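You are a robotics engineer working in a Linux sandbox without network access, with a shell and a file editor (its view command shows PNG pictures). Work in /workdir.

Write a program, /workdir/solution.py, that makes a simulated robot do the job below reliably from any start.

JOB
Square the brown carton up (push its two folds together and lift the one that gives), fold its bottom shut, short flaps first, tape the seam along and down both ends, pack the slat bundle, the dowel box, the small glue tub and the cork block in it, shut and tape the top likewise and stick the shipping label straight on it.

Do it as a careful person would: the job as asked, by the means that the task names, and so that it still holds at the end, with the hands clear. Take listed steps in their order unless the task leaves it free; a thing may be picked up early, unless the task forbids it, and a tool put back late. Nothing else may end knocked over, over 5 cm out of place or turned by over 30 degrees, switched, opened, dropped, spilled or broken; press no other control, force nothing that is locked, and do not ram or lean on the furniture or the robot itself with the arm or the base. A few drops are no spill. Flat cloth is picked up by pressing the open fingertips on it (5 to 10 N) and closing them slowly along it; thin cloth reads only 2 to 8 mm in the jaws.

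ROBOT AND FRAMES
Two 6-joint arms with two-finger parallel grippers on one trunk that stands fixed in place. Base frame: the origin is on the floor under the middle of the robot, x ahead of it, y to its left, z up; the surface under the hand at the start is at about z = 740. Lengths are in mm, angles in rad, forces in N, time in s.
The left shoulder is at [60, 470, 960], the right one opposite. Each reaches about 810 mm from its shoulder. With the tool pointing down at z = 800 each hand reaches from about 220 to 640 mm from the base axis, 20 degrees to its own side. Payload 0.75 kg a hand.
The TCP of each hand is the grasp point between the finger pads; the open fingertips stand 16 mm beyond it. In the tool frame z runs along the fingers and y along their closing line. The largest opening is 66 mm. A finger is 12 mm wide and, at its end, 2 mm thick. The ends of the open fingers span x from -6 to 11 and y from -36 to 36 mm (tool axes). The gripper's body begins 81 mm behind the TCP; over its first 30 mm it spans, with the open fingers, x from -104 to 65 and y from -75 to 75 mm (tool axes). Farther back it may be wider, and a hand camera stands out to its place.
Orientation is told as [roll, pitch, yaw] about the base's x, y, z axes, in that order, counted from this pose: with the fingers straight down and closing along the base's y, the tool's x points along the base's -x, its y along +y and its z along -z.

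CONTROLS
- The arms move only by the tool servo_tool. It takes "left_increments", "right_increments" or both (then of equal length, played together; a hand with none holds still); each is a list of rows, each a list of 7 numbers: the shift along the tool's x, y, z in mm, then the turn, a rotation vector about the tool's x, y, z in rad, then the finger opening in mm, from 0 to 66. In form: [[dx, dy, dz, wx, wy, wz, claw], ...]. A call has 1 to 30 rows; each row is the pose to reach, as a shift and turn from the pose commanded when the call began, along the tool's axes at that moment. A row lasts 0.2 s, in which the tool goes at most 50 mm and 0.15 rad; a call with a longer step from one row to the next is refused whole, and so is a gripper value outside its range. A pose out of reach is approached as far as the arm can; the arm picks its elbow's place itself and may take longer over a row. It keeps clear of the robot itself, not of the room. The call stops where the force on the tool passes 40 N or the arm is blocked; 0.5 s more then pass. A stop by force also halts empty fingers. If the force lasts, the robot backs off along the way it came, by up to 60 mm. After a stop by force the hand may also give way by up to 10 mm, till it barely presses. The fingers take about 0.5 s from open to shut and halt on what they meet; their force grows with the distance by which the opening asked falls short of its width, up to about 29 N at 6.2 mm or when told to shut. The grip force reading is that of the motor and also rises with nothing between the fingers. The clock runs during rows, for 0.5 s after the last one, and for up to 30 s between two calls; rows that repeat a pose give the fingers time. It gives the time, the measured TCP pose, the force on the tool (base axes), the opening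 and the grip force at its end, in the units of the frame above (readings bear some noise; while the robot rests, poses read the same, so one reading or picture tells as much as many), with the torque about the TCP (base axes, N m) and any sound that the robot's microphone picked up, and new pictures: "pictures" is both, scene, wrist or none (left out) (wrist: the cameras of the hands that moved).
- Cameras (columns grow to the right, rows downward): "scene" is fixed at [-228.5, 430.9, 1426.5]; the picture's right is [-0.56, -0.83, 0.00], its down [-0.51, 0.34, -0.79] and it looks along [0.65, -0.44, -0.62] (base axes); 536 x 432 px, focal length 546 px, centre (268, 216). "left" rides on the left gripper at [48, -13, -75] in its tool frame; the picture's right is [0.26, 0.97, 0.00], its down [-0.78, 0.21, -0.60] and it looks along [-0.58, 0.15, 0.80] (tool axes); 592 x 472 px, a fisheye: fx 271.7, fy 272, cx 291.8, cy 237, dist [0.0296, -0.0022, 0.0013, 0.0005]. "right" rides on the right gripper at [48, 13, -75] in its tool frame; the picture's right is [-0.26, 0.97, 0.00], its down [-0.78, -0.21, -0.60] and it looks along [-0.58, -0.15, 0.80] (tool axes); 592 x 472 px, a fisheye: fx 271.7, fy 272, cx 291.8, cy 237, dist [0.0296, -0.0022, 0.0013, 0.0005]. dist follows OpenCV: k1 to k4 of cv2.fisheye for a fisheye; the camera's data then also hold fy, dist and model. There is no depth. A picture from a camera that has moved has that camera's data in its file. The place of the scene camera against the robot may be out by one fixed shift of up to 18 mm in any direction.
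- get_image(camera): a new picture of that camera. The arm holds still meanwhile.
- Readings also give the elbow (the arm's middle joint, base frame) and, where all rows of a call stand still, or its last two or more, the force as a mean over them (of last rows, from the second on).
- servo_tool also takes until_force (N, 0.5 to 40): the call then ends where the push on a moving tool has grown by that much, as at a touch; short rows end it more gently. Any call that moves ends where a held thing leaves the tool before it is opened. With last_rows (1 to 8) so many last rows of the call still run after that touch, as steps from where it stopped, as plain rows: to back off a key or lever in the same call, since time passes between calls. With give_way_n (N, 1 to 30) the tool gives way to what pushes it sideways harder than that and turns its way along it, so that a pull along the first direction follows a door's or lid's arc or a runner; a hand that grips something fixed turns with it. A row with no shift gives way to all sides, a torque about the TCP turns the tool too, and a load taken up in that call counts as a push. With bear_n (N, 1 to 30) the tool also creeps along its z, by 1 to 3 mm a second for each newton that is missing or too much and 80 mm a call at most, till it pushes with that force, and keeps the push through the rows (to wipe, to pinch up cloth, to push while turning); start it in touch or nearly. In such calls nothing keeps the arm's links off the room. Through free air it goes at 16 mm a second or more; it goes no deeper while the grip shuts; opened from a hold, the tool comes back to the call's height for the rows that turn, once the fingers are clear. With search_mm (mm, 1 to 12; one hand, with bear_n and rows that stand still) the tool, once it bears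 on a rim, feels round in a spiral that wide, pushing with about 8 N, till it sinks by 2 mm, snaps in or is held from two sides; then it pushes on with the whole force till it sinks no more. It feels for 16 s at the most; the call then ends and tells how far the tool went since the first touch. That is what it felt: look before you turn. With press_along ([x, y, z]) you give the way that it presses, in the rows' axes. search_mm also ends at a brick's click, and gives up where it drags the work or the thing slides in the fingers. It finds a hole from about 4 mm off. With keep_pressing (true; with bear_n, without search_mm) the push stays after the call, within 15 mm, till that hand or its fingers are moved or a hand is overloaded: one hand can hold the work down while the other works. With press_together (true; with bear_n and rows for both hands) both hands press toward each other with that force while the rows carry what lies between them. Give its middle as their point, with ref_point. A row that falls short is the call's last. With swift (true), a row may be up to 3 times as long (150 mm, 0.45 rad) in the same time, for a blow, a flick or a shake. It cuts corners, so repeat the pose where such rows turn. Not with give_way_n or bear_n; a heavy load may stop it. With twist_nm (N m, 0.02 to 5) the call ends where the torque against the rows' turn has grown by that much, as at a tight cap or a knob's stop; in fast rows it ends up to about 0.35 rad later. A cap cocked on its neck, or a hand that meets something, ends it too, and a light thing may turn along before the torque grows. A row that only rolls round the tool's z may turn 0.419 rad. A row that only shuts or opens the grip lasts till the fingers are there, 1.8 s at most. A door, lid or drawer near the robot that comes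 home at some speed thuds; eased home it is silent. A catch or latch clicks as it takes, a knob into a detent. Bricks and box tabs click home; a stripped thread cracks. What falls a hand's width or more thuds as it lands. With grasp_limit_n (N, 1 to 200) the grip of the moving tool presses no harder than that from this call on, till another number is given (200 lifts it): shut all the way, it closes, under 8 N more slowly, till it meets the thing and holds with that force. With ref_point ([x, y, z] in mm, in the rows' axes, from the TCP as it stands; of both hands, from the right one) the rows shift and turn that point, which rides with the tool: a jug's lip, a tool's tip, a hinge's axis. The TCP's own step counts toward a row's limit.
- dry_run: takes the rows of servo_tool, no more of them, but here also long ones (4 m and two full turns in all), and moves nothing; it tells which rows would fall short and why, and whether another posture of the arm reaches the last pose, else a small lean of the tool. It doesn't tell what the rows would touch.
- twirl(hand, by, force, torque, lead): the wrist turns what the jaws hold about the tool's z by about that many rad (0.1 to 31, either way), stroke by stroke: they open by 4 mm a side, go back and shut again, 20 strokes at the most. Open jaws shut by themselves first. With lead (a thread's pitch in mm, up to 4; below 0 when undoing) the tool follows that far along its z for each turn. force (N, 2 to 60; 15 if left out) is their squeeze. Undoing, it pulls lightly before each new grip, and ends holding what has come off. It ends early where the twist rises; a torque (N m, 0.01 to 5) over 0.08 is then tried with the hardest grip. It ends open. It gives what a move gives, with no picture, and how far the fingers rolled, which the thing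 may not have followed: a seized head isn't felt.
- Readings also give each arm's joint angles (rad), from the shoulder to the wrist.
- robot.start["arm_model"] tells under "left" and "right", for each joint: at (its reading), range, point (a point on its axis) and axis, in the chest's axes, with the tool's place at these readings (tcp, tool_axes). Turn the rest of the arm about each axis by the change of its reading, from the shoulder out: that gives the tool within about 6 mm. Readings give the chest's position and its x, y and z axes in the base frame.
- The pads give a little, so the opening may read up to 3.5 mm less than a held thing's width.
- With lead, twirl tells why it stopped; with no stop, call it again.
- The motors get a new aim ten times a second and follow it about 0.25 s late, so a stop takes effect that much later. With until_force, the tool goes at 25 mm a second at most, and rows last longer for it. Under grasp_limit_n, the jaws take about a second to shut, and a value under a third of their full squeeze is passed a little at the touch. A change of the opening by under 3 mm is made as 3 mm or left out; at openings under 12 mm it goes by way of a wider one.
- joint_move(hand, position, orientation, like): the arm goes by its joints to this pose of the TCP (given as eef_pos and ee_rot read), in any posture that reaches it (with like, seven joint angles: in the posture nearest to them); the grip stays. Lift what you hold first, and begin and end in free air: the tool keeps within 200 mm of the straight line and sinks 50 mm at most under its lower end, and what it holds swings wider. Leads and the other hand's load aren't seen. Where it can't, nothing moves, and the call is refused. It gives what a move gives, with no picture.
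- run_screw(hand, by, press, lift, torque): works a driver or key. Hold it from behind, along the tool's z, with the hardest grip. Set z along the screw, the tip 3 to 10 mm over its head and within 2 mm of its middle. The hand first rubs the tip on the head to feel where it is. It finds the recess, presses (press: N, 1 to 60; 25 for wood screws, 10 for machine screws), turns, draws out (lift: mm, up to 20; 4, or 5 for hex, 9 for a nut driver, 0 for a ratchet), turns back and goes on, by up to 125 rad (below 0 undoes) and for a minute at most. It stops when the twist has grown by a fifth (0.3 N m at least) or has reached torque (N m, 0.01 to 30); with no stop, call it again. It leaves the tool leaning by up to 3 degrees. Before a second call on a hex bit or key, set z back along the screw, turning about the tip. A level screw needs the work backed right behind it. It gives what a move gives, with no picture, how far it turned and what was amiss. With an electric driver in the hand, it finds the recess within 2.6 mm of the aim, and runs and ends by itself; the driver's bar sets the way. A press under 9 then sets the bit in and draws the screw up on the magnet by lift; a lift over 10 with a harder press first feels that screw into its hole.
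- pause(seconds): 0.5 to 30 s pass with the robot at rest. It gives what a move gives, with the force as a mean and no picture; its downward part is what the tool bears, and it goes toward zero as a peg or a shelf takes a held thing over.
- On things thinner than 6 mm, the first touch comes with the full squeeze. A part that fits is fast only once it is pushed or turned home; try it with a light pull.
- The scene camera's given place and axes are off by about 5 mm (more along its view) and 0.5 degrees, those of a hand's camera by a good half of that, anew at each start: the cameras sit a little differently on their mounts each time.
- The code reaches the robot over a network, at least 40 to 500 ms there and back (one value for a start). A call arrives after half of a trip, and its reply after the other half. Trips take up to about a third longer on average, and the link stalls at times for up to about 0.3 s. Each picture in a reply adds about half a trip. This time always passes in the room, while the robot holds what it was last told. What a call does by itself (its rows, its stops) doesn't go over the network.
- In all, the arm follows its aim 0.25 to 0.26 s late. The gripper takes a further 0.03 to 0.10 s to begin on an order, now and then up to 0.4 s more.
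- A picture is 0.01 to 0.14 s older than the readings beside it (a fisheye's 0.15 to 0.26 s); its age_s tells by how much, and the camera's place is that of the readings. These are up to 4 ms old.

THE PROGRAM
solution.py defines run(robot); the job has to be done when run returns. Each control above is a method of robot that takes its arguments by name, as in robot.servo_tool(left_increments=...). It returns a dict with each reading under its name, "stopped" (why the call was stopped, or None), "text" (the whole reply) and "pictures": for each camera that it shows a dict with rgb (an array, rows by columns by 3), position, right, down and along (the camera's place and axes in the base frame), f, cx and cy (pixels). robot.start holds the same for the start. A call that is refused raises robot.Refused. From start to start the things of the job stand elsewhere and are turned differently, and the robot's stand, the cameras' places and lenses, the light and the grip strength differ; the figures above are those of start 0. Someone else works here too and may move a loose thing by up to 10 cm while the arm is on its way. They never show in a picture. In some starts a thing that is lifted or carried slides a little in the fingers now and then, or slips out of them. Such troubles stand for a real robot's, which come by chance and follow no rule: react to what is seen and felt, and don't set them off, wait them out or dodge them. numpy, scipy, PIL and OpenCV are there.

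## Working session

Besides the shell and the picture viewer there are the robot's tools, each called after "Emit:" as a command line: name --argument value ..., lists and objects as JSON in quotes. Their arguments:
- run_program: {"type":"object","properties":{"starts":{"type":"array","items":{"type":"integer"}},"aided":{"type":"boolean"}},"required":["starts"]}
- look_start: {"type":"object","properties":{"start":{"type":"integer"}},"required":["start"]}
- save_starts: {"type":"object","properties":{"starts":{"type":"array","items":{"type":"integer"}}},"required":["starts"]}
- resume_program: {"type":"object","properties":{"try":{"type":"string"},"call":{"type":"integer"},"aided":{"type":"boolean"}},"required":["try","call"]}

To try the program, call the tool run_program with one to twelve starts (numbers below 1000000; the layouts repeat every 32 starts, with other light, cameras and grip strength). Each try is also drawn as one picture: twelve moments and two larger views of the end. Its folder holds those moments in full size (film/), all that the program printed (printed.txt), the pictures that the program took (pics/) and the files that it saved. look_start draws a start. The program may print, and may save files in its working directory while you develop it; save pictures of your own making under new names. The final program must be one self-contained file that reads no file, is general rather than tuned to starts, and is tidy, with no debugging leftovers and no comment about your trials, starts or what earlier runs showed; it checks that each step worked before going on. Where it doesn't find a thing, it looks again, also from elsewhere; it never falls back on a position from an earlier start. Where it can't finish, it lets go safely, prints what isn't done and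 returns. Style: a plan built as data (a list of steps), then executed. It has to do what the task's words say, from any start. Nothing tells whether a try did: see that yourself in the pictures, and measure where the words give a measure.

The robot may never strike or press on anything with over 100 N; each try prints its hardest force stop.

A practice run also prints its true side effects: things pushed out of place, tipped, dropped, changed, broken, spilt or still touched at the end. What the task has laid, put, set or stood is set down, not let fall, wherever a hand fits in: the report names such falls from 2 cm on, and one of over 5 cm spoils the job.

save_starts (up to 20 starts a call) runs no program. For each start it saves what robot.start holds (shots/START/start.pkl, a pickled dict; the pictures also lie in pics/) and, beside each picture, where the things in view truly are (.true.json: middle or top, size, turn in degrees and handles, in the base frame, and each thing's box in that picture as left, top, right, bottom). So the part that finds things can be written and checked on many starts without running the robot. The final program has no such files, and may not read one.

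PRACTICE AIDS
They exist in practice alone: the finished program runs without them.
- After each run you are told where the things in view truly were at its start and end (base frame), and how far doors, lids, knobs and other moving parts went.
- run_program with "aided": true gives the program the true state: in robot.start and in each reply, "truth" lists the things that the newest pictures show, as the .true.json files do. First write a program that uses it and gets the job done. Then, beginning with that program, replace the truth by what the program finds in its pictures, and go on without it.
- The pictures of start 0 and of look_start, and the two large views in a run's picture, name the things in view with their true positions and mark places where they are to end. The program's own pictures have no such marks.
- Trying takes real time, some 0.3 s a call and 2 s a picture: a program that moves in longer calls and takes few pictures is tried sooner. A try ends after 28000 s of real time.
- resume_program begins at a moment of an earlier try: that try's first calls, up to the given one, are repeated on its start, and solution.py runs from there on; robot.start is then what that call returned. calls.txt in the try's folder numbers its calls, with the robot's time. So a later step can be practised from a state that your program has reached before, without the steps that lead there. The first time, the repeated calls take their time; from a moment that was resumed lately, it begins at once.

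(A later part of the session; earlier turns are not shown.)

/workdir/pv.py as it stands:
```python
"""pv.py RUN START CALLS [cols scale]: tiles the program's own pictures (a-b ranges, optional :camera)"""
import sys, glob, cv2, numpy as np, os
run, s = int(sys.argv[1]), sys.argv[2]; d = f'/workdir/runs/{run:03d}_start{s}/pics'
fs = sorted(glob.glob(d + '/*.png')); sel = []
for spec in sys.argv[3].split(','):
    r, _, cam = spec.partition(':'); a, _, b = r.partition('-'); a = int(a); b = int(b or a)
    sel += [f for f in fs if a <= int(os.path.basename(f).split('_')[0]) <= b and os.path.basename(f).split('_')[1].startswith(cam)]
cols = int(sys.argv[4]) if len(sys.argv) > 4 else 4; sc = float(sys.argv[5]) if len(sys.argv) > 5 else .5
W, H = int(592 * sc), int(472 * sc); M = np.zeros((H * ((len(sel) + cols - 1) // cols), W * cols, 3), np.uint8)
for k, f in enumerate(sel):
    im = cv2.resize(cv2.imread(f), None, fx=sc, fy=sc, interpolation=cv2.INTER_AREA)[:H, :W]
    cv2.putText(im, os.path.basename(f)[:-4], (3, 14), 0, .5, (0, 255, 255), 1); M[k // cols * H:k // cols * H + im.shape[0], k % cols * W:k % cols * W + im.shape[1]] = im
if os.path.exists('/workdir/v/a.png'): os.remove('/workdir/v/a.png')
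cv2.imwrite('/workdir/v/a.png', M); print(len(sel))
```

```bash
cd /workdir; ls runs/108_start234/pics | grep png | sed -n '/^14[0-9]\|^15[0-9]\|^16[0-9]\|^17[0-9]/p' | tr '\n' ' '; sed -n '150,162p' runs/108_start234/calls.txt | cut -c1-150; ./py pv.py 108 234 '150-161' 3 0.7
```

```text
143_scene.png 144_left.png 145_right.png 146_scene.png 147_left.png 148_right.png 156_scene.png 157_left.png 158_right.png 162_scene.png 163_left.png 164_right.png 169_scene.png 170_left.png 171_right.png 177_scene.png 178_left.png 179_right.png 150 376.2 s servo_tool
151 377.5 s servo_tool
152 381.4 s servo_tool
153 381.8 s get_image
154 382.4 s get_image
155 383.0 s get_image
156 391.9 s servo_tool
157 407.8 s pause
158 411.3 s servo_tool
159 411.6 s get_image
160 412.2 s get_image
161 412.8 s get_image
162 430.8 s servo_tool
3
```

View /workdir/v/a.png

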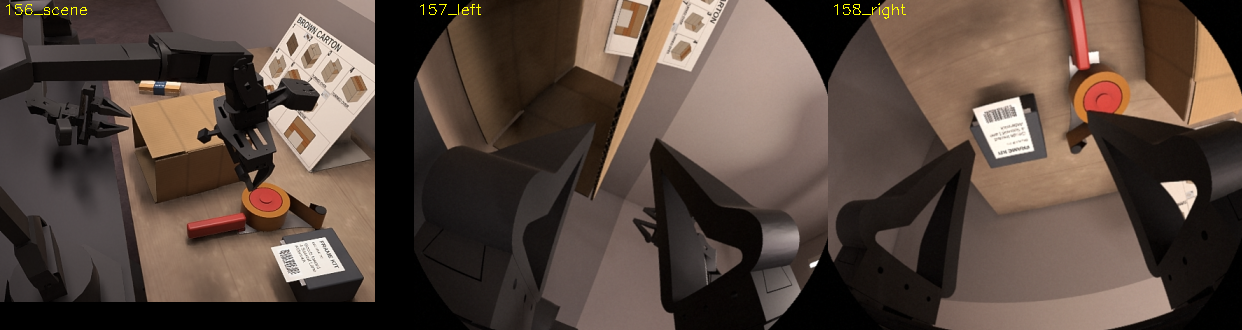

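```bash
cd /workdir; ./py pv.py 108 234 '177-186' 3 0.75
```

```text
6
```

View /workdir/v/a.png

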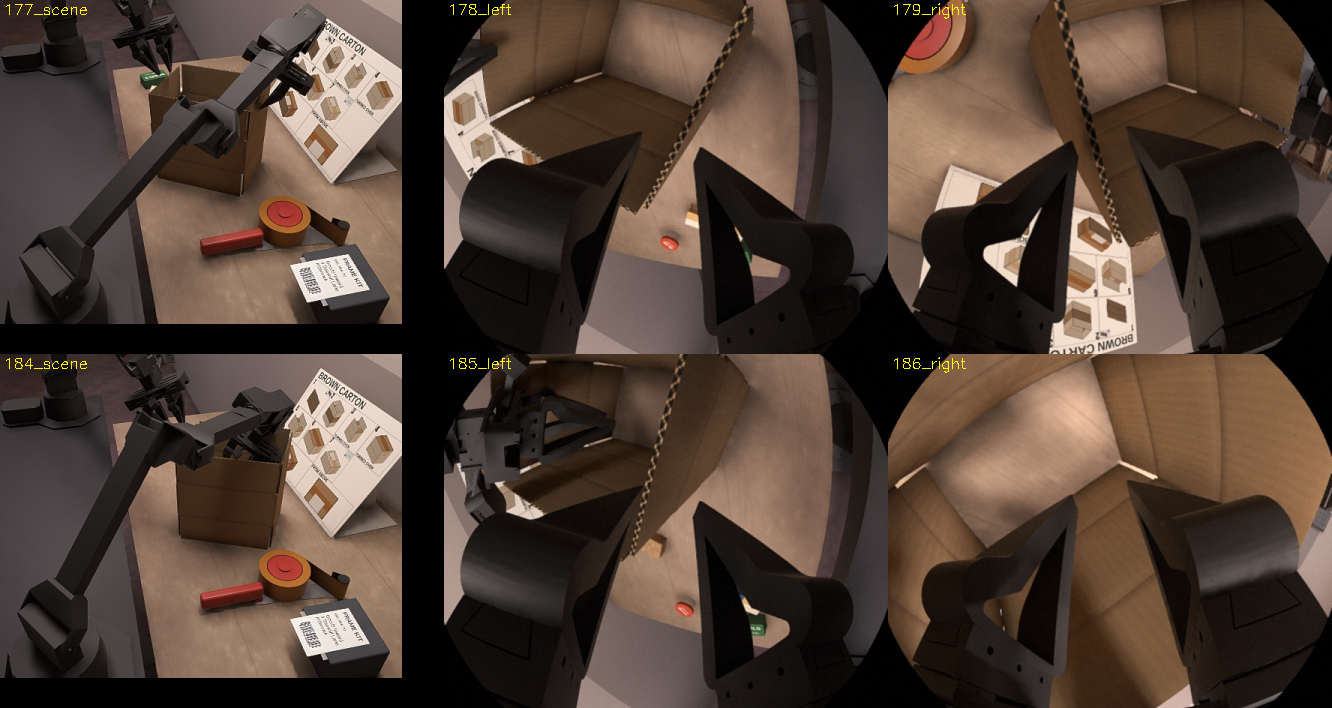

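```bash
cd /workdir; sed -n '/^def search/,/^def fit_held_gun/p' src/g_sight.py; cat pt3.py ct.py | cut -c1-220
```

```text
def search(views, looks, near=None, turns=(), screens=(), pitch=4.0):
    """The likeliest poses of a thing: anywhere on the table, or near a pose and turned from it by one of these."""
    height, parts = looks
    if near is None:
        grid, yaws = ground_grid(*TABLE_AREA, pitch), np.arange(-180, 180, 7.5)
    else:
        grid, yaws = ground_grid(near[:2, 3], (130 + parts[0][2][0],) * 2, pitch), heading(near[:, 0]) + turns
    scores = np.zeros((len(yaws), *grid.shape[:2]))
    for names, centre, size in parts:
        seen = colour_map(views, grid + (height + centre[2] + size[2] / 2) * Z, names, screens)
        span = pitch * ((norm(vec(*centre[:2])) + norm(vec(*size[:2])) / 2 + 24) // pitch)
        around = ground_grid((pitch / 2, pitch / 2), (span + pitch / 2,) * 2, pitch)
        for score, yaw in zip(scores, yaws):
            local = (around @ rot(Z, yaw) - centre)[..., :2]
            out = norm(local) - size[0] / 2 if size[0] == size[1] else (abs(local) - vec(*size[:2]) / 2).max(2)
            inside, rim = out < 0, (out >= 0) & (out < 16)
            score += cv2.filter2D(seen, -1, inside / inside.sum() - rim / rim.sum(), borderType=cv2.BORDER_REPLICATE)
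    scores[:, Solids(screens).distances(grid.reshape(-1, 3) + height * Z).reshape(grid.shape[:2]) < 8] = -1
    for _ in range(3):
        k, i, j = np.unravel_index(scores.argmax(), scores.shape)
        if scores[k, i, j] > 0.12 * len(parts):
            yield planar(*grid[i, j, :2], yaws[k], TABLE + height)
        scores[:, norm(grid - grid[i, j]) < 40] = -1


def edge_pieces(size):
    """Pairs of points that cut the edges of a box, or the rim of a disc, into short pieces."""
    if size[0] == size[1]:
        lines = [np.array([size[0] / 2 * vec(cosd(a), sind(a), 0) for a in range(0, 361, 15)])]
    else:
        corners = np.unique(CORNERS * size, axis=0)
        lines = [np.linspace(a, b, int(np.sqrt(norm(a - b))))
                 for a, b in itertools.combinations(corners, 2) if (a != b).sum() == 1 and norm(a - b) > 12]
    return np.concatenate([np.stack([line[:-1], line[1:]], 1) for line in lines])


def visible(view, points, solids):
    return view.frames(points) & ~solids.hide(points, view.eye) & (view.past_robot(points) > -8)


def find_edges(view, pieces, inner, names, blur):
    """Looks across the pieces for edges that have one of these colours on their inner side.

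    Gives for each piece the direction across it, how far off its edge is, how sure that is and whether it is in view.
    """
    middles, ends = pieces.mean(1), view.project(pieces)
    across = unit(np.cross(pieces[:, 1] - pieces[:, 0], middles - view.eye))
    across *= np.where(((middles - inner) * across).sum(1) < 0, -1, 1)[:, None]
    stride = view.project(middles + across) - view.project(middles)
    step = np.maximum(0.9 / np.maximum(norm(stride), 0.01), blur / 4)[:, None]
    offsets = np.arange(-13, 14) * step
    uv = np.linspace(ends[:, 0], ends[:, 1], 5, axis=1)[:, None] + (offsets[..., None] * stride[:, None])[:, :, None]
    shades, colours = sample(view.shades, uv), sample(view.colours, uv, cv2.INTER_NEAREST)
    contrast = norm(np.median(shades[:, 2:] - shades[:, :-2], 2) * (1.5, 2, 1))
    before, peak, after = contrast[:, 1:-3], contrast[:, 2:-2], contrast[:, 3:-1]
    offsets = offsets[:, 3:-3] + step * (after - before) / np.maximum(4 * peak - 2 * before - 2 * after, 1e-3)
    weights = (peak >= np.maximum(before, after)) * peak ** 4 / (peak ** 4 + 10.0 ** 4)
    open_view = (colours > 0) | (view.past_robot(middles) > 10)[:, None, None]
    weights *= among(colours[:, :-6], names).mean(2) * (0.15 + 0.85 * open_view[:, 6:].mean(2))
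    weights *= np.exp(-0.5 * offsets ** 2 / (blur ** 2 + step ** 2))
    sure = weights.sum(1)
    shown = open_view[:, 9:18].mean((1, 2)) > 0.7
    scale = np.hypot(blur, step)
    return across / scale, (weights * offsets).sum(1) / (sure + 1e-6) / scale[:, 0], sure, shown


def fit(views, model, spread, names, screens, blurs, start=0.0):
    """Moves the boxes that model(x) gives onto the edges in the views; x is expected within spread of zero.

    Gives a score, the share of the edges that were found, and x.
    """
    x, boxes = spread * 0 + start, model(spread * 0)
    local = [edge_pieces(size) for _, size in boxes]
    owner, local = np.repeat(range(len(boxes)), list(map(len, local))), np.concatenate(local)

    def place(x):
        boxes = model(x)
        T = np.array([T for T, _ in boxes])[owner]
        return local @ T[:, :3, :3].transpose(0, 2, 1) + T[:, None, :3, 3], T[:, :3, 3], boxes

    for n, blur in enumerate(blurs):
        pieces, inner, boxes = place(x)
        middles, solids = pieces.mean(1), Solids([*boxes, *screens])
        if n % 4 == 0:
            motion = np.stack([place(x + e)[0].mean(1) - middles for e in np.eye(len(x))], -1)
        A, b, found, missed = np.diag(spread ** -2.0), -x / spread ** 2, 0, 0
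        for view in views:
            k = visible(view, middles, solids)
            if k.any():
                across, off, sure, shown = find_edges(view, pieces[k], inner[k], names, blur)
                J = np.einsum("ni,nij->nj", across, motion[k])
                JW = J.T * sure / (sure + 0.3)
                A, b = A + JW @ J, b + JW @ off
                found, missed = found + np.minimum(sure, 1)[shown].sum(), missed + np.maximum(1 - sure, 0)[shown].sum()
        x = x + 1.2 * np.linalg.solve(A, b)
    return found - missed / 2 - 2 * np.log1p((x / spread) ** 2).sum(), found / (found + missed + 8), x


def colour_misses(views, boxes, names, screens):
    """For each box, how many of its points are seen neither white nor in its own colours, and how many at all."""
    counts, screens = np.zeros((2, len(boxes))), Solids(screens)
    for i, ((T, size), own) in enumerate(zip(boxes, names)):
        shares = [(0.3,) if side == min(size) else (-0.33, 0, 0.33) for side in size]
        points = apply(T, size * list(itertools.product(*shares)))
        for view in views:
            colours = sample(view.colours, view.project(points), cv2.INTER_NEAREST)
            colours = colours[((colours > 0) | (view.past_robot(points) > 10)) & visible(view, points, screens)]
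            counts[:, i] += (~among(colours, own + " white")).sum(), len(colours)
    return counts


def card_covered(views, carton):
    """By how many small squares the card outweighs all else that is seen within the carton's outline."""
    solids, middle, balance = Solids(carton.boxes()), carton.T[:3, 3], 0
    square = ground_grid((0, 0), (230, 230), 7).reshape(-1, 3) * (X + Y)
    for view in views:
        points = apply(pose(middle, axes(view.eye - middle, x=X)), square)
        colours = sample(view.colours, view.project(points), cv2.INTER_NEAREST)
        within = solids.hide(3 * points - 2 * view.eye, view.eye) & view.frames(points) & (colours > 0)
        balance += (2 * among(colours[within], CARD) - 1).sum()
    return balance


def best(fits):
    return max(fits, key=lambda result: result[0], default=(0, 0, None))


def fit_thing(views, name, T, spread, screens=()):
    """The score, the share of edges found and the pose of the thing's best match near T."""
    def model(x):
        return [(T @ nudge(x) @ shift(*middle), vec(*size)) for _, middle, size in LOOKS[name][1]]

    names = [own for own, _, _ in LOOKS[name][1]]
    score, share, x = fit(views, model, spread, " ".join(names), screens, (6, 5, 4, 3, 2, 1.5, 1.2, 1.2))
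    steep = [view for view in views if unit(view.eye - T[:3, 3]) @ T[:3, 2] > 0.55]
    wrong, seen = colour_misses(steep, model(x), names, screens)
    likely = (wrong < 0.7 * seen + 1).all() and Solids(screens).distances(apply(T, [x[:3]]))[0] > 4
    return score if likely else min(score, 0), share * likely, T @ nudge(x)


def fit_held_gun(view, tool, grip):
"""pt3.py RUN STARTS : refit the logged carton observations, compare with truth"""
from ct import *
TRUTH = {}; DEV = {}; exec(open('/workdir/dev/rep.py').read())
if os.environ.get('OLD'): fit_carton.__globals__['card_covered'] = lambda *a: 0
R = []
for s in eval(sys.argv[2]):
    for n, d, f in groups(int(sys.argv[1]), s):
        vs = f(); TRUTH.clear(); TRUTH.update(vs[-1].truth); FRAME[0] = d['frame']; ex = [Carton(**e) for e in d['expected']]
        t = nearest_telling(true_carton(2), ex[0]); step = vs[0].step
        fl = d.get('flaps', (4, 3, 3, 0) if ex[0].flaps[0] == 33 else (3, 25, 3, 25) if ex[0].flaps[3] == 55 else (3, 3, 8, 10) if ex[0].flaps[3] == 68 else (3, 0, 3, 0) if step in ('fold_front_flap', 'fold_back_flap', '
        sp = d.get('spread', np.r_[RESTING, 4, np.ones(4) + fl])
        fs = [fit_carton(vs, e, sp) for e in ex]; sc, sh, c = best(fs); g = gap(c.T, t.T); df = (c.flaps - t.flaps)[:4]; free = sp[7:] > 1
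        R.append((sh, *g, abs(c.corner - t.corner)))
        if abs(df[[0, 2]]).max() > 12 or g[0] > 5 or abs(c.corner - t.corner) > 4 or sh < .42 or (len(ex) > 1 and os.environ.get('M')): print(s, n, step[:12], round(sh, 2), I(g), '|', I(df), '|', I([x[0] for x in fs]))
R = np.array(R); print(len(R), 'share min/10/50', np.percentile(R[:, 0], (0, 10, 50)), 'err mean', R[:, 1:].mean(0), 'max', R[:, 1:].max(0))
from o2 import *
def groups(run, s):
    L = runlog(run, s); vs = {v.call: v for v in views_of(run, s)}
    for v in vs.values():
        if getattr(v, 'robot_balls', None) is None:
            b = [arm_balls(a, *v.hands[a.name][1:]) for a in (LA, RA)]; T, _, w = v.hands['right']
            v.robot_balls = np.concatenate(b + [placed(T @ inv(GUN_HOLD), GUN_BALLS)] * int(20 < w < 25 and v.step in ('tape_seam', 'put_back', 'take_gun', 'return_gun', 'make_room')))
    groups.views = vs
    for k, n, d in L:
        if k == 'carton':
            yield n, d, lambda n=n, d=d: [classify(vs[c], d['tints'][vs[c].name]) for c in (n - 2, n - 1, n)]
def crop(v, c, cs=(), size=330):
    uv = v.project(c.T[:3, 3] + 20 * Z).astype(int); r = 100 if v.arm is None else 220; im = up(v.rgb, 2)
    for k, col in zip(cs, ((0, 255, 0), (255, 0, 255))):
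        for T, s in k.boxes()[4:8]: draw_box(im, v, T, s, col, 2)
    uv = np.clip(uv, r, np.array(v.rgb.shape[1::-1]) - r)
    return cv2.resize(cv2.getRectSubPix(im, (4 * r, 4 * r), tuple(map(float, 2 * uv))), (size, size), interpolation=cv2.INTER_AREA)
```

```bash
cd /workdir && ls && wc -l src/*.py && cat mk.sh fin.sh sm.sh dc.sh && cat src/h_state.py
```

```text
__pycache__
bak
cal1.py
cal2.py
cal3.py
cal4.py
cal5.py
cols.py
ct.py
da.sh
dc.sh
design.py
design2.py
design3.py
dev
dry.py
dryall.py
extra.json
f.py
fin.sh
g.py
gd.py
gt.py
id1.py
mc.sh
mk.sh
mont.py
mv.py
o.sh
o2.py
ob.pkl
off.py
ortho.py
out.sh
pe.py
pe2.py
pe3.py
pics
pl.py
plane.py
pt1.py
pt2.py
pt2d.py
pt3.py
pt4.py
pt4d.py
pt4s.py
pt5.py
pt6.py
pv.py
py
rp.py
runs
shots
sm.sh
solution.py
src
start0
sub.py
surveys.pkl
surveys.py
t1.py
t2.py
t3.py
t4.py
tipfit.py
v
   132 src/a_geom.py
   302 src/b_robot.py
   120 src/c_view.py
   188 src/d_plan.py
    98 src/e_things.py
   311 src/f_moves.py
   282 src/g_sight.py
   146 src/h_state.py
   919 src/i_steps.py
    71 src/j_main.py
  2569 total
#!/bin/bash
cd /workdir; cat src/*.py dev/devtools.py $(for f in "$@"; do echo dev/$f.py; done) > solution.py; python3 -m py_compile solution.py
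#!/bin/bash
# final build: src without the #dev lines
cd /workdir; cat src/*.py | grep -v '#dev$' | python3 -c "
import sys, re
s = re.sub(r'\n{4,}', '\n\n\n', sys.stdin.read()).rstrip() + '\n'
open('solution.py', 'w').write(s)"; python3 -m py_compile solution.py
#!/bin/bash
# sm.sh RUN: one line per start
for d in /workdir/runs/$1_start*; do echo "${d##*start}: $(grep -hE "Trying|  relay|  clasp -|pinch [1-9]|  ! .*(stopped|refus)|DONE|CRASH|P label" $d/out.txt | sed 's/^ *//; s/Trying to //; s/P label True/lab/; s/ tilt.*//; s/stopped in row [0-9]* //' | cut -c1-90 | tr '\n' ';' | cut -c1-600)"; done
#!/bin/bash
/workdir/da.sh "$@" | sed 's/slide 130//; s/style [0-9]* [0-9]*//g; s/ (array([^)]*), [-0-9]*)//g; s/  */ /g' | awk '{o=$1; for(i=2;i<=NF;i++) if ($i !~ /^[0-9]+$/ || $i<2) o=o" "$i; print o}' | sed 's/\( |[0-9]*:\)* |/ |/g' | cut -c1-220


# ---------------------------------------------------------------- what is known

RESTING = vec(12, 12, 2, 0.2, 0.2, 7)
ALOFT = vec(10, 10, 10, 4, 4, 6)
STOWED = vec(8, 8, 4, 3, 3, 6)
IN_HAND = vec(6, 1.5, 6, 2, 6, 2)
SEEN, SURE = 0.28, 0.36


def upright(T, height):
    return planar(*T[:2, 3], heading(T[:, 0]), height)


class Job:
    """The robot, and where the carton and the other things were last seen."""

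    def __init__(self, link):
        self.robot = Robot(link)
        self.carton, self.mishaps, self.views = None, [], []
        self.things, self.homes = {}, {}
        self.held, self.first_grips, self.ways_back = {}, {}, {}
        self.tints, self.ground, self.edge = {}, None, None
        self.bare = np.ones(len(TAPE_TRACK), bool)

    def find_all(self, views):
        """Finds the table's colour, height and extent, and the things on it; tells whether all were seen."""
        grid = ground_grid(*TABLE_AREA, 10).reshape(-1, 3)
        bare = (abs(grid - (480, 0, TABLE)) < (170, 600, 1)).all(1)
        for arm in (*self.robot.arms, None):
            own = [view for view in views if view.arm is arm]
            if arm is None:
                bare &= colour_map([view for view in views if view.arm], grid, "table") > 0.8
            self.tints[arm] = table_tint(own, grid[bare])
            for view in own:
                classify(view, self.tints[view.arm])
        found = {}
        for name in ("leaflet", "carton", "gun", "feeder", *SIZES):
            screens = [box for other in list(found)[2:] for box in boxes_of(other, found[other])]
            _, share, found[name] = best(fit_thing(views, name, T, RESTING + 6 * np.eye(6)[2], screens)
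                                         for T in search(views, LOOKS[name], screens=screens))
            print('  F', name, round(share, 2), end='')  #dev
            if share < SEEN:
                return False
        self.robot.level(np.median([TABLE + LOOKS[name][0] - T[2, 3] for name, T in found.items()]) * Z)
        found = {name: upright(T, TABLE + LOOKS[name][0]) for name, T in found.items()}
        for name in ("carton", "leaflet"):
            found[name] = found[name] @ turn(Z, 180 * (found[name][0, 0] < 0), LOOKS[name][1][0][1])
        self.carton, self.things = lying(found.pop("carton"), 2), found
        corners = np.concatenate([apply(T, CORNERS * size) for T, size in self.boxes()])
        self.ground, self.edge = cv2.convexHull(np.float32(corners[:, :2])), near_edge(views)
        print(' edge', self.edge, end='')  #dev
        report_all(self, views)  #dev
        return True

    def boxes(self, without=None):
        return [box for name, T in self.things.items() if name != without for box in boxes_of(name, T)]

    def scene(self, carton=None, without=None):
        work = boxes_of(without, self.things[without]) if without in self.things else []
        return Scene((carton or self.carton).boxes() + work, self.boxes(without))

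    def look(self, arm=None, balls=loaded_balls):
        view = self.robot.look(arm)
        view.robot_balls = np.concatenate([balls(one, one.joints + one.offset, one.width) for one in self.robot.arms])
        return view

    def glance(self, *arms, balls=loaded_balls):
        """Pictures from these hands and from the scene camera; balls tells what may be in their way."""
        return [classify(self.look(arm, balls), self.tints[arm]) for arm in (None, *arms)]

    def observe(self, *expected, spread=RESTING, corner=4, flaps=0, outline=0.0):
        """Finds the carton near one of these states, of which the first is the likeliest.

        Corner and flaps tell by how many degrees these angles are in doubt, and outline how much the silhouette counts.
        """
        views = self.views = self.glance(*self.robot.arms)
        screens = self.boxes()
        spread, expected = np.r_[spread, corner, np.ones(4) + flaps], expected or [self.carton]

        def match(carton, T):
            score, share, found = fit_carton(views, carton.changed(T=T), spread, screens)
            bonus = 15 * (carton is expected[0]) + (outline and outline * card_covered(views, found))
            return score + bonus, share, found

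        fits = [match(carton, carton.T) for carton in expected]
        for carton in expected if best(fits)[1] < 0.5 else ():
            T, size = carton.hull()
            looks = T[2, 3] - TABLE, [(CARD, (0, 0, level * size[2]), size * (1, 1, 0)) for level in (-0.4, 0, 0.4)]
            fits += [match(carton, moved @ inv(T) @ carton.T)
                     for moved in search(views, looks, T, np.arange(-35, 36, 7), screens)]
        _, share, carton = best(fits)
        report_carton(self, views, expected, best(fits))  #dev
        require(share > SEEN, "the carton is not where it should be")
        self.carton = carton.folded(90, 90, 90) if carton.shut else carton
        return self.carton

    def spot(self, name, views, anywhere=False):
        """Looks for a thing near its last place, lying as it should or fallen over; tells whether the views show it."""
        last, screens, fits = self.things[name], [self.carton.hull(), *self.boxes(name)], []
        turns = np.zeros(1) if name == "tub" else np.arange(-82.5, 91, 7.5)
        for looks, roll in ((name, 0), (f"fallen {name}", 180 if name == "gun" else 90)):
            if looks in LOOKS and best(fits)[1] < 0.5:
                guesses = search(views, LOOKS[looks], None if anywhere else last, turns, screens)
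                for guess in (upright(last, TABLE + LOOKS[looks][0]), *guesses):
                    score, share, T = fit_thing(views, looks, guess, RESTING, screens)
                    fits.append((score - 5 * bool(roll), share, T @ turn(X, roll)))
        _, share, T = best(fits)
        report_thing(self, name, _, share, T)  #dev
        found = share > (SEEN if norm((T - last)[:2, 3]) < 8 and T[:3, 2] @ last[:3, 2] > 0.5 else SURE)
        if found:
            self.things[name] = T
        return found

    def hold(self, arm, name, grip):
        """Notes that the hand holds a thing at this pose in the tool's axes."""
        balls = box_balls(SIZES[name]) if name in SIZES else dict(gun=GUN_BALLS, label=LABEL_BALLS)[name]
        self.things.pop(name, None)
        self.held[arm], arm.load, arm.cargo = (name, grip), (WEIGHTS[name], grip[:3, 3]), placed(grip, balls)

    def take(self, arm, name, grip, way_back):
        """Notes that the hand has gripped a thing, and by which path it would put it back."""
        self.hold(arm, name, grip)
        self.first_grips[arm], self.ways_back[arm] = grip, way_back

    def see_grip(self, arm):
        """Sees how the held thing has slid and turned between the pads, and gives its pose in the tool's axes."""
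        (name, grip), views = self.held[arm], self.glance(arm, balls=arm_balls)
        if name == "gun":
            _, share, T = fit_held_gun(views[1], arm.now, self.first_grips[arm])
        else:
            _, share, T = fit_thing(views, name, arm.now @ grip, IN_HAND, self.carton.boxes())
        report_grip(self, arm, _, share, T)  #dev
        if share > SURE:
            slid = inv(arm.now @ grip) @ T
            self.hold(arm, name, grip @ pose(slid[:3, 3] * (X + Z), from_rotvec(rotvec(slid) * Y)))
        return self.held[arm][1]

    def let_go(self, arm, waypoint):
        name, grip = self.held.pop(arm)
        arm.load, arm.cargo = (0.0, 0 * Z), arm.cargo[:0]
        if name != "label":
            self.things[name] = arm.aim @ grip
        self.robot.go(arm, waypoint, hold=3)
        return name
```

```bash
cd /workdir && cat src/f_moves.py
```

```text
# ---------------------------------------------------------------- hand poses

PACK_LEAN, LEANS = 25, (35, 43, 50, 24, 12)
FOLD_STYLES = list(itertools.product((0, 12, -12, 24, -24), (0, 180)))


def attitude(tilt=0.0, lean=0.0, roll=0.0):
    """A hand from above, tilted toward +y, and leaning toward its camera so that the pads' edges lead."""
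    return rot(X, -tilt) @ rot(Z, roll) @ DOWN @ rot(Y, -lean)


def finger_at(p, R, side, opening, edge=0.0):
    """The tool pose that puts the tip of the finger on that side at p."""
    return pose(p, R) @ shift(-edge, -np.sign(R[:, 1] @ side) * opening / 2, -TIP)


def on_flap(carton, i, angle, radius, along, R, opening, off=0.0):
    """The waypoint at which the outer fingertip holds a flap at this angle against its crease."""
    hinge, face = carton.hinge(i), rot(X, angle)
    edge = np.interp(face[:, 1] @ R[:, 0], (-0.1, 0.1), (9, -6))
    T = hinge @ finger_at(face @ (along, BOARD / 2 + off, radius), R, Y, opening, edge)
    force = 0.0 if off else (450, 300)[i % 2] / radius * np.clip((angle - carton.flaps[i]) / 25, 0, 1)
    return T, opening, -force * hinge[:3, :3] @ face[:, 1]


def raised(waypoint, height):
    return (shift(0, 0, height) @ waypoint[0], *waypoint[1:])


def backed(waypoint, distance):
    return waypoint[0] @ shift(0, 0, -distance), waypoint[1], 0 * Z


def watch_paths(arm, target, distance, side):
    """Tool poses from which the hand's camera sees the target from about this side, clear of the fingers."""
    paths = []
    for aside, slope, roll in itertools.product((0, 30, -30, 60, -60), (55, 42, 70), (0, 180, 90, -90)):
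        out = rot(Z, heading(side) + aside) @ rot(Y, -slope) @ X
        R = axes(-out, x=-Z) @ rot(Z, roll) @ rot(Y, 12)
        paths.append([(pose(target + distance * out, R) @ shift(-arm.mount[:3, 3]), 66.0)])
    return paths


def lying(ground, corner):
    """The carton on its front wall, whose middle is at the ground pose, with its bottom toward the robot."""
    middle = (0, -WIDTH / 2 * cosd(corner), BOARD + WIDTH / 2 * sind(corner))
    return Carton(ground @ pose(middle, axes(-X, y=Z)), corner)


def ground_of(carton):
    return planar(*carton.walls()[2][0][:2, 3], heading(carton.T[:3, 0]) + 90, TABLE)


def swivelled(ground, share=1.0):
    """The ground pose, turned about the left fold this share of the way to where the carton can be pushed open.

    The right arm is too soft to push on a fold that lies far ahead, and the flaps have to rise clear of the platform.
    """
    askew, corner = heading(ground[:, 0]), apply(ground, (-HEIGHT / 2 - FLAP, -LENGTH / 2 - WIDTH, 0))
    angle = -askew if askew > 10 else min(6 - askew, 13) * (corner[0] < 195)
    return ground @ turn(Z, share * angle, LENGTH / 2 * Y)


def arc_force(angle):
    """The forces inward and downward that raise the right fold and keep the fingertip in its groove."""
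    down, moment = np.interp(angle, (12, 32, 58, 95), (2, 6, 9, 10)), np.interp(angle, (12, 32, 95), (200, 400, 550))
    return ((down * cosd(angle) + moment / WIDTH) / sind(angle), down) if angle < 100 else (0, 5)


def on_low_fold(ground, angle, style, off=0.0, up=0.0):
    """The waypoint at which closed fingers bar the way of the left fold: on the table until the wall is steep."""
    inward, down = arc_force(angle)
    height, weight = (1, 6) if angle < 50 else (8, 0)
    tip = (0, LENGTH / 2 + 2 + height / 4 + off, height + up)
    T = ground @ tip_at(tip, attitude(np.interp(angle, (55, 88), (32, 45)), *style))
    return T, 0.0, (off == 0) * (-(inward + 0.3 * down) * ground[:3, 1] - weight * Z)


def on_high_fold(ground, angle, style, off=0.0, up=0.0):
    """The waypoint at which the pad of the outer finger bears on the lying carton's right fold."""
    inward, down = arc_force(angle)
    fold = (0, -LENGTH / 2 - 2 - WIDTH * cosd(angle) - off, 4 + WIDTH * sind(angle) + up)
    T = ground @ finger_at(fold, attitude(-np.interp(angle, (0, 100), (15, 40)), *style), -Y, 66)
    return T, 66.0, (off == 0) * (inward * ground[:3, 1] - down * Z)


def swivel_paths(grounds):
    """For the left and the right hand, ways to take the flat carton through these ground poses."""
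    stops = [(grounds[0], 45), *((ground, 0) for ground in grounds), (grounds[-1], 45)]
    return [[[on_fold(ground, 2, style, 8, up) for ground, up in stops] for style in FOLD_STYLES]
            for on_fold in (on_low_fold, on_high_fold)]


def squaring_paths(stages):
    """For the left and the right hand, ways to take the lying carton through these ground poses and corner angles."""
    lows, highs = [], []
    barred, end = [stage for stage in stages[1:] if stage[1] < 100], stages[-1][0]
    for style in FOLD_STYLES:
        lows.append([on_low_fold(*stages[0], style, 8, up) for up in (45, 0)]
                    + [on_low_fold(*stage, style) for stage in barred]
                    + [on_low_fold(*barred[-1], style, *away) for away in ((45, 18), (100, 55), (170, 90))])
        highs.append([on_high_fold(*stages[0], style, 8, up) for up in (45, 0)]
                     + [on_high_fold(*stage, style) for stage in (*stages[1:], (end, 120), (end, 104))]
                     + [on_high_fold(end, angle, style, 0.1, up)
                        for angle, up in ((104, 0), (95, 2), (88, 20), (84, 70))])
    return lows, highs


def spread_paths(carton, i, angles):
    """Ways for the inner finger of a hand that comes astride a long flap to bend it outward and to ease it back."""
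    paths = []
    for spin, roll in itertools.product((0, 25, -25, 40, -40), (0, 180)):
        def at(angle, off=0.0):
            face = carton.hinge(i) @ turn(X, angle)
            force = 0.0 if off else 6 * np.clip((angles[0] - angle) / 25, 0, 1)
            tip = (0, -BOARD / 2 - 3 - off, FLAP - 20)
            return face @ finger_at(tip, rot(Y, spin) @ attitude(8, 0, roll), -Y, 40), 40.0, force * face[:3, 1]

        way_in = [raised(at(angles[0], 16), 55), at(angles[0], 16), *map(at, angles)]
        paths.append(way_in + way_in[::-1])
    return paths


def short_flap_paths(carton, i, angles):
    paths = []
    for spin, roll in itertools.product((0, 20, -20), (0, 180)):
        def at(angle, off=0.0):
            tilt, normal = np.interp(angle, (0, 45), (22, 28)), rot(X, angle)[:, 1]
            R = rot(normal, np.interp(angle, (0, 60), (spin, 0))) @ attitude(tilt, 7, roll)
            return on_flap(carton, i, angle, 58, 0, R, 28.0, off)

        paths.append([raised(at(angles[0], 9), 25), at(angles[0], 8), *map(at, angles)])
    return paths


def lever_paths(carton, i):
    """Astride a long flap, one fingertip folds the near short flap down; then the hand tips the long flap over it.

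    The last six waypoints lead away again. Where the short flap follows the fingertip up, the hand stays tilted
    meanwhile, since an upright finger would jam between the two flaps.
    """
    paths, side, rest, overhang = [], 1 - i, carton.flaps[3], FLAP * sind(np.clip(carton.flaps[i] - 3, 0, 15))
    tilts = (42, 32, 15, 0, 0, 0) if i == 0 else (46, 46, 46, 46, 30, 0)
    for leans in ((30, 44), (38, 44)) if i == 0 else ((30, 30), (22, 22), (36, 38)):
        def at(angle, inward, tilt, opening, off=0.0):
            radial, normal = vec(sind(angle), 0, cosd(angle)), vec(-cosd(angle), 0, sind(angle))
            tip = vec(-LENGTH / 2 - 2, -inward, -BOARD) + 36 * radial + (2 + off) * normal
            force = 0.0 if off else 8 * np.clip((angle - rest) / 25, 0, 1)
            R = attitude(-tilt, np.interp(tilt, (0, 44), leans), 90 * i)
            return carton.hinge(i) @ finger_at(tip * (side, 1, 1), R, -Y, opening, 9), opening, -force * Z

        paths.append([raised(at(rest, 22 + overhang, 0, 44.0, 6), height) for height in (80, 40)]
                     + [at(rest, 12, 0, 26.0, 8), *(at(angle, 12, 0, 26.0) for angle in np.linspace(rest, 94, 4)),
                        at(94, 11, 10, 16.0), at(94, 9, 25, 12.0), at(94, 8, 44 + i, 12.0)]
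                     + [at(*stage, 1) for stage in zip((92, 84, 72), (8, 11, 18), tilts, (26.0, 40.0, 50.0))]
                     + [raised(at(rest, 30, tilt, 50.0, 8), height) for tilt, height in zip(tilts[3:], (0, 30, 80))])
    return paths


def front_flap_paths(carton, angles):
    """Ways to fold the front flap right opposite the other hand, so that the carton does not turn."""
    return [[raised(on_flap(carton, 2, angles[0], 54, 66, R, 0.0, 14), height) for height in (20, 0)]
            + [on_flap(carton, 2, angle, 54 - aside, 66 - aside, R, 0.0)
               for angle, aside in zip(angles, np.interp(angles, (50, 90), (0, 18)))]
            for R in (attitude(10, 48, -60), attitude(25, 45, -60), attitude(10, 55, -80), attitude(10, 42, -45))]


def back_flap_paths(carton, angles):
    """Ways to fold the back flap that end with a fingertip on either side of the seam."""
    paths = []
    for first, last in itertools.product((0, 20, -20, 35, -35), (0, -20)):
        def at(angle, off=0.0):
            spin, tilt = np.interp(angle, (20, 80), (first, last)), np.interp(angle, (0, 45, 90), (22, 30, 22))
            return on_flap(carton, 0, angle, 60, -70, rot(rot(X, angle)[:, 1], spin) @ attitude(tilt), 30.0, off=off)

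        hold = carton.T @ tip_at((-74, 0, HEIGHT / 2 + 5), attitude(0, 30))
        paths.append([raised(at(angles[0], 12), 30), at(angles[0], 10), *map(at, angles),
                      (hold, 32.0, -9 * Z), (hold, 32.0, -18 * Z)])
    return paths


def pin_paths(carton):
    """Ways for closed fingers to pin the shut carton to the table, beside the tape's track."""
    return [[(carton.T @ finger_at((-15, 60, HEIGHT / 2 + height), rot(Z, side) @ attitude(0, 44), Y, 0, 9),
              0.0, -force * Z) for height, force in ((30, 0), (2, 0), (2, 16))] for side in (-90, -70, -110, -50)]


def gun_paths(T):
    holds = [T @ turn(Z, yaw, GUN_HOLD[:3, 3]) @ GUN_HOLD for yaw in (0, 4, -4, 8, -8, 12, -12)]
    return [[(shift(0, 0, height) @ hold, 44.0) for height in (110, 30, 0)] for hold in holds]


def sliding_paths(T, spot):
    """Ways to pinch the gun's handle from above and to slide the gun to the spot."""
    holds = [tip_at((x, -17, -8), attitude(0, lean, roll))
             for x, lean, roll in itertools.product((-55, -100), (0, 25, 45), (0, 180))]
    return [[(shift(0, 0, 70) @ T @ hold, 44.0), (T @ hold, 44.0),
             *((blend(T, spot, t) @ hold, 0.0) for t in (0, 0.5, 1))] for hold in holds]


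def upending_paths(T, spot):
    """Ways to raise the overturned gun by its handle's end, to roll it about the handle and to lay it on the spot."""
    def arc(gun, lean, top):
        nose = upright(gun @ shift(156, -17, 0), TABLE)
        return [nose @ pose(rot(Y, t * top) @ (-277, 0, 29), attitude(0, lean + t * (90 - top - lean)))
                for t in (0, 0.4, 0.7, 1)]

    paths = []
    for top, lean, first, swing in itertools.product((55, 46), (10, 35), (0, 180), (180, -180)):
        rise, fall = arc(T, lean, top), arc(spot, lean, top)[::-1]
        aloft = [shift(0, 0, 55) @ blend(rise[-1], fall[0], t) @ turn(Z, t * swing) for t in np.linspace(0, 1, 7)]
        path = [(hold @ turn(Z, first), 0.0) for hold in (*rise, *aloft, *(hold @ turn(Z, swing) for hold in fall))]
        paths.append([(shift(0, 0, 70) @ path[0][0], 44.0), (path[0][0], 44.0), *path[1:]])
    return paths


def roller_at(carton, grip, undone, x, z, tilt, push_x=0.0, push_z=0.0):
    """The waypoint that puts the roller at this place in the seam's plane, with a share of the gun's droop undone."""
    R = axes(-Y, x=vec(sind(tilt), 0, -cosd(tilt))) @ blend(GUN_HOLD, inv(grip), undone)[:3, :3]
    return carton.T @ pose((x, 0, z), R) @ shift(-apply(grip, ROLLER)), 0.0, carton.T[:3, :3] @ (push_x, 0, push_z)


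def pinch_paths(cartons, bend):
    """Ways to carry the carton through these poses by one of its long flaps, which at first is bent outward."""
    paths = []
    for spin, i, side in itertools.product((0, 20, -20, 35, -35, 45, -45), (0, 2), (1, -1)):
        hold = pose((0.6 * spin, 0, FLAP - 20), rot(Y, spin) @ axes(-Z, y=side * Y))
        flaps = [carton.hinge(i) @ turn(X, carton.flaps[i]) for carton in cartons]
        poses = [T @ hold for T in (flaps[0] @ turn(X, -bend, hold[:3, 3]), *flaps[1:])]
        paths.append([(poses[0] @ shift(0, 0, -58), 32.0), *((T, 0.0) for T in poses),
                      (poses[-1] @ shift(0, 0, -70), 32.0)])
    return paths


def squeeze_path(cartons, side, opening, slant, roll=None):
    """Fingertips on a long wall near the open end. They grip only when square to it: then they roll along with it."""
    path, level = [], np.clip(TABLE + 85 - cartons[0].T[2, 3], -30, 30)
    for n, carton in enumerate(cartons):
        stage, out = min(n, len(cartons) - 1 - n), side * carton.T[:3, 1]
        way = slant[0] * Z + slant[1] * np.cross(out, Z)
        if roll is None:
            R = axes(-out - way, x=Z)
        else:
            R = axes(-out - way * (stage < 2), x=carton.T[:3, 2]) @ rot(Z, roll)
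        tip = apply(carton.T, level * Z) + out * (WIDTH / 2 + BOARD + 1) + (16 * out + 25 * Z) * (stage == 0)
        path.append((tip_at(tip - R[:, 0] * 9 * (roll is None), R), opening, -13.0 * (stage > 0) * out))
    return path


def shove_paths(cartons):
    """Ways for both fingertips to push the shut carton through these poses by its front wall."""
    return [[(carton.T @ tip_at((0, -WIDTH / 2 - off, up), rot(Y, spin) @ attitude(-tilt, 0, roll)), 66.0)
             for carton, off, up in zip(cartons, (30, 30, 11, 11), (80, 0, 0, 0))]
            for spin, tilt, roll in itertools.product((0, 25, -25), (20, 32), (90, -90))]


def top_hold(name, lean, offset=0.0):
    """The tool pose, in an item's axes, that holds it by its sides."""
    return tip_at((offset, 0, SIZES[name][2] / 2 - 15), attitude(0, lean))


def grasp_paths(name, T, lean, askew, offset=0.0):
    """Ways down to an item; the hand may come so many degrees askew, since the item then turns into the grip."""
    paths = []
    skews = itertools.product((0, 8, -8, 16, -16, 23, -23), (0, 10, -10))
    skews = sorted((skew for skew in skews if norm(skew) <= askew), key=norm)
    for (tilt, yaw), side in itertools.product(skews, range(0, 360, 30 if name == "tub" else 180)):
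        hold = T @ turn(Z, side) @ pose((offset, 0, 0), rot(Z, yaw) @ rot(X, tilt)) @ top_hold(name, lean)
        paths.append([(shift(0, 0, height) @ hold, 66.0) for height in (75, 28, 0)])
    return paths


def poke_paths(T, stops):
    """Ways for closed fingertips to pass through these stops: y and z in the pose's axes, and a force downward."""
    return [[(T @ finger_at((0, y, z), R, Y, 0, 9), 0.0, -force * Z) for y, z, force in stops]
            for R in (rot(Z, side) @ attitude(0, lean) for lean in (10, 30, 45) for side in range(0, 360, 30))]


def stow_path(carton, name, column, row, below, offset):
    """The way into the carton: a long item enters end first, and the hand's rail tilts clear of the short flap."""
    path = []
    for height in (175 - below, 130, 100, 80, 55, 25, 0):
        pitch = np.interp(height, (50, 100), (0, 30)) * (name == "slat")
        inward = 0.25 * pitch or np.interp(height + below, (70, 150), (0, row))
        rest = BOARD * 1.5 - HEIGHT / 2 + below + SIZES[name][2] / 2
        spot = carton.T @ shift(column, inward - row, rest + 5 + height) @ turn(Y, -column / 5.5) @ turn(Z, -90)
        path.append((spot @ top_hold(name, PACK_LEAN - pitch, offset), 0.0))
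    return path


def label_holds():
    """Tool poses, in the label's axes, that pinch the end that overhangs the feeder's bar."""
    return [tip_at((-26 * sind(side), -42 - 11.5 * sind(side) ** 2, 0),
                   rot(Z, -side) @ rot(X, -slope) @ axes(Y, y=up * Z)) @ shift(-2.5, 0, 0)
            for slope in (15, 25, 33) for side in (0, 30, -30, 55, -55, 80, -80, -95) for up in (1, -1)]


def label_paths(T, holds):
    """Ways in to the label's end from the side and then straight up with it."""
    return [[(shift(-40 * unit((T @ hold)[:3, 2] * (1, 1, 0))) @ T @ hold, 26.0), (T @ hold, 26.0),
             (shift(0, 0, 90) @ T @ hold, 0.0)] for hold in holds]


def press_paths(T, spots):
    """Ways to press both fingertips on each of these spots of the label."""
    attitudes = [attitude(0, lean, roll) for lean in (8, 30, 45) for roll in (0, 180, -45, 135, -90, 90, 45, -135)]
    return [[(T @ tip_at((x, y, height), R) @ shift(-6, 0, 0), 22.0, -force * Z)
             for x, y in spots for height, force in ((14, 0), (1, 0), (1, 14), (1, 14), (1, 0), (14, 0))]
            for R in attitudes]
```

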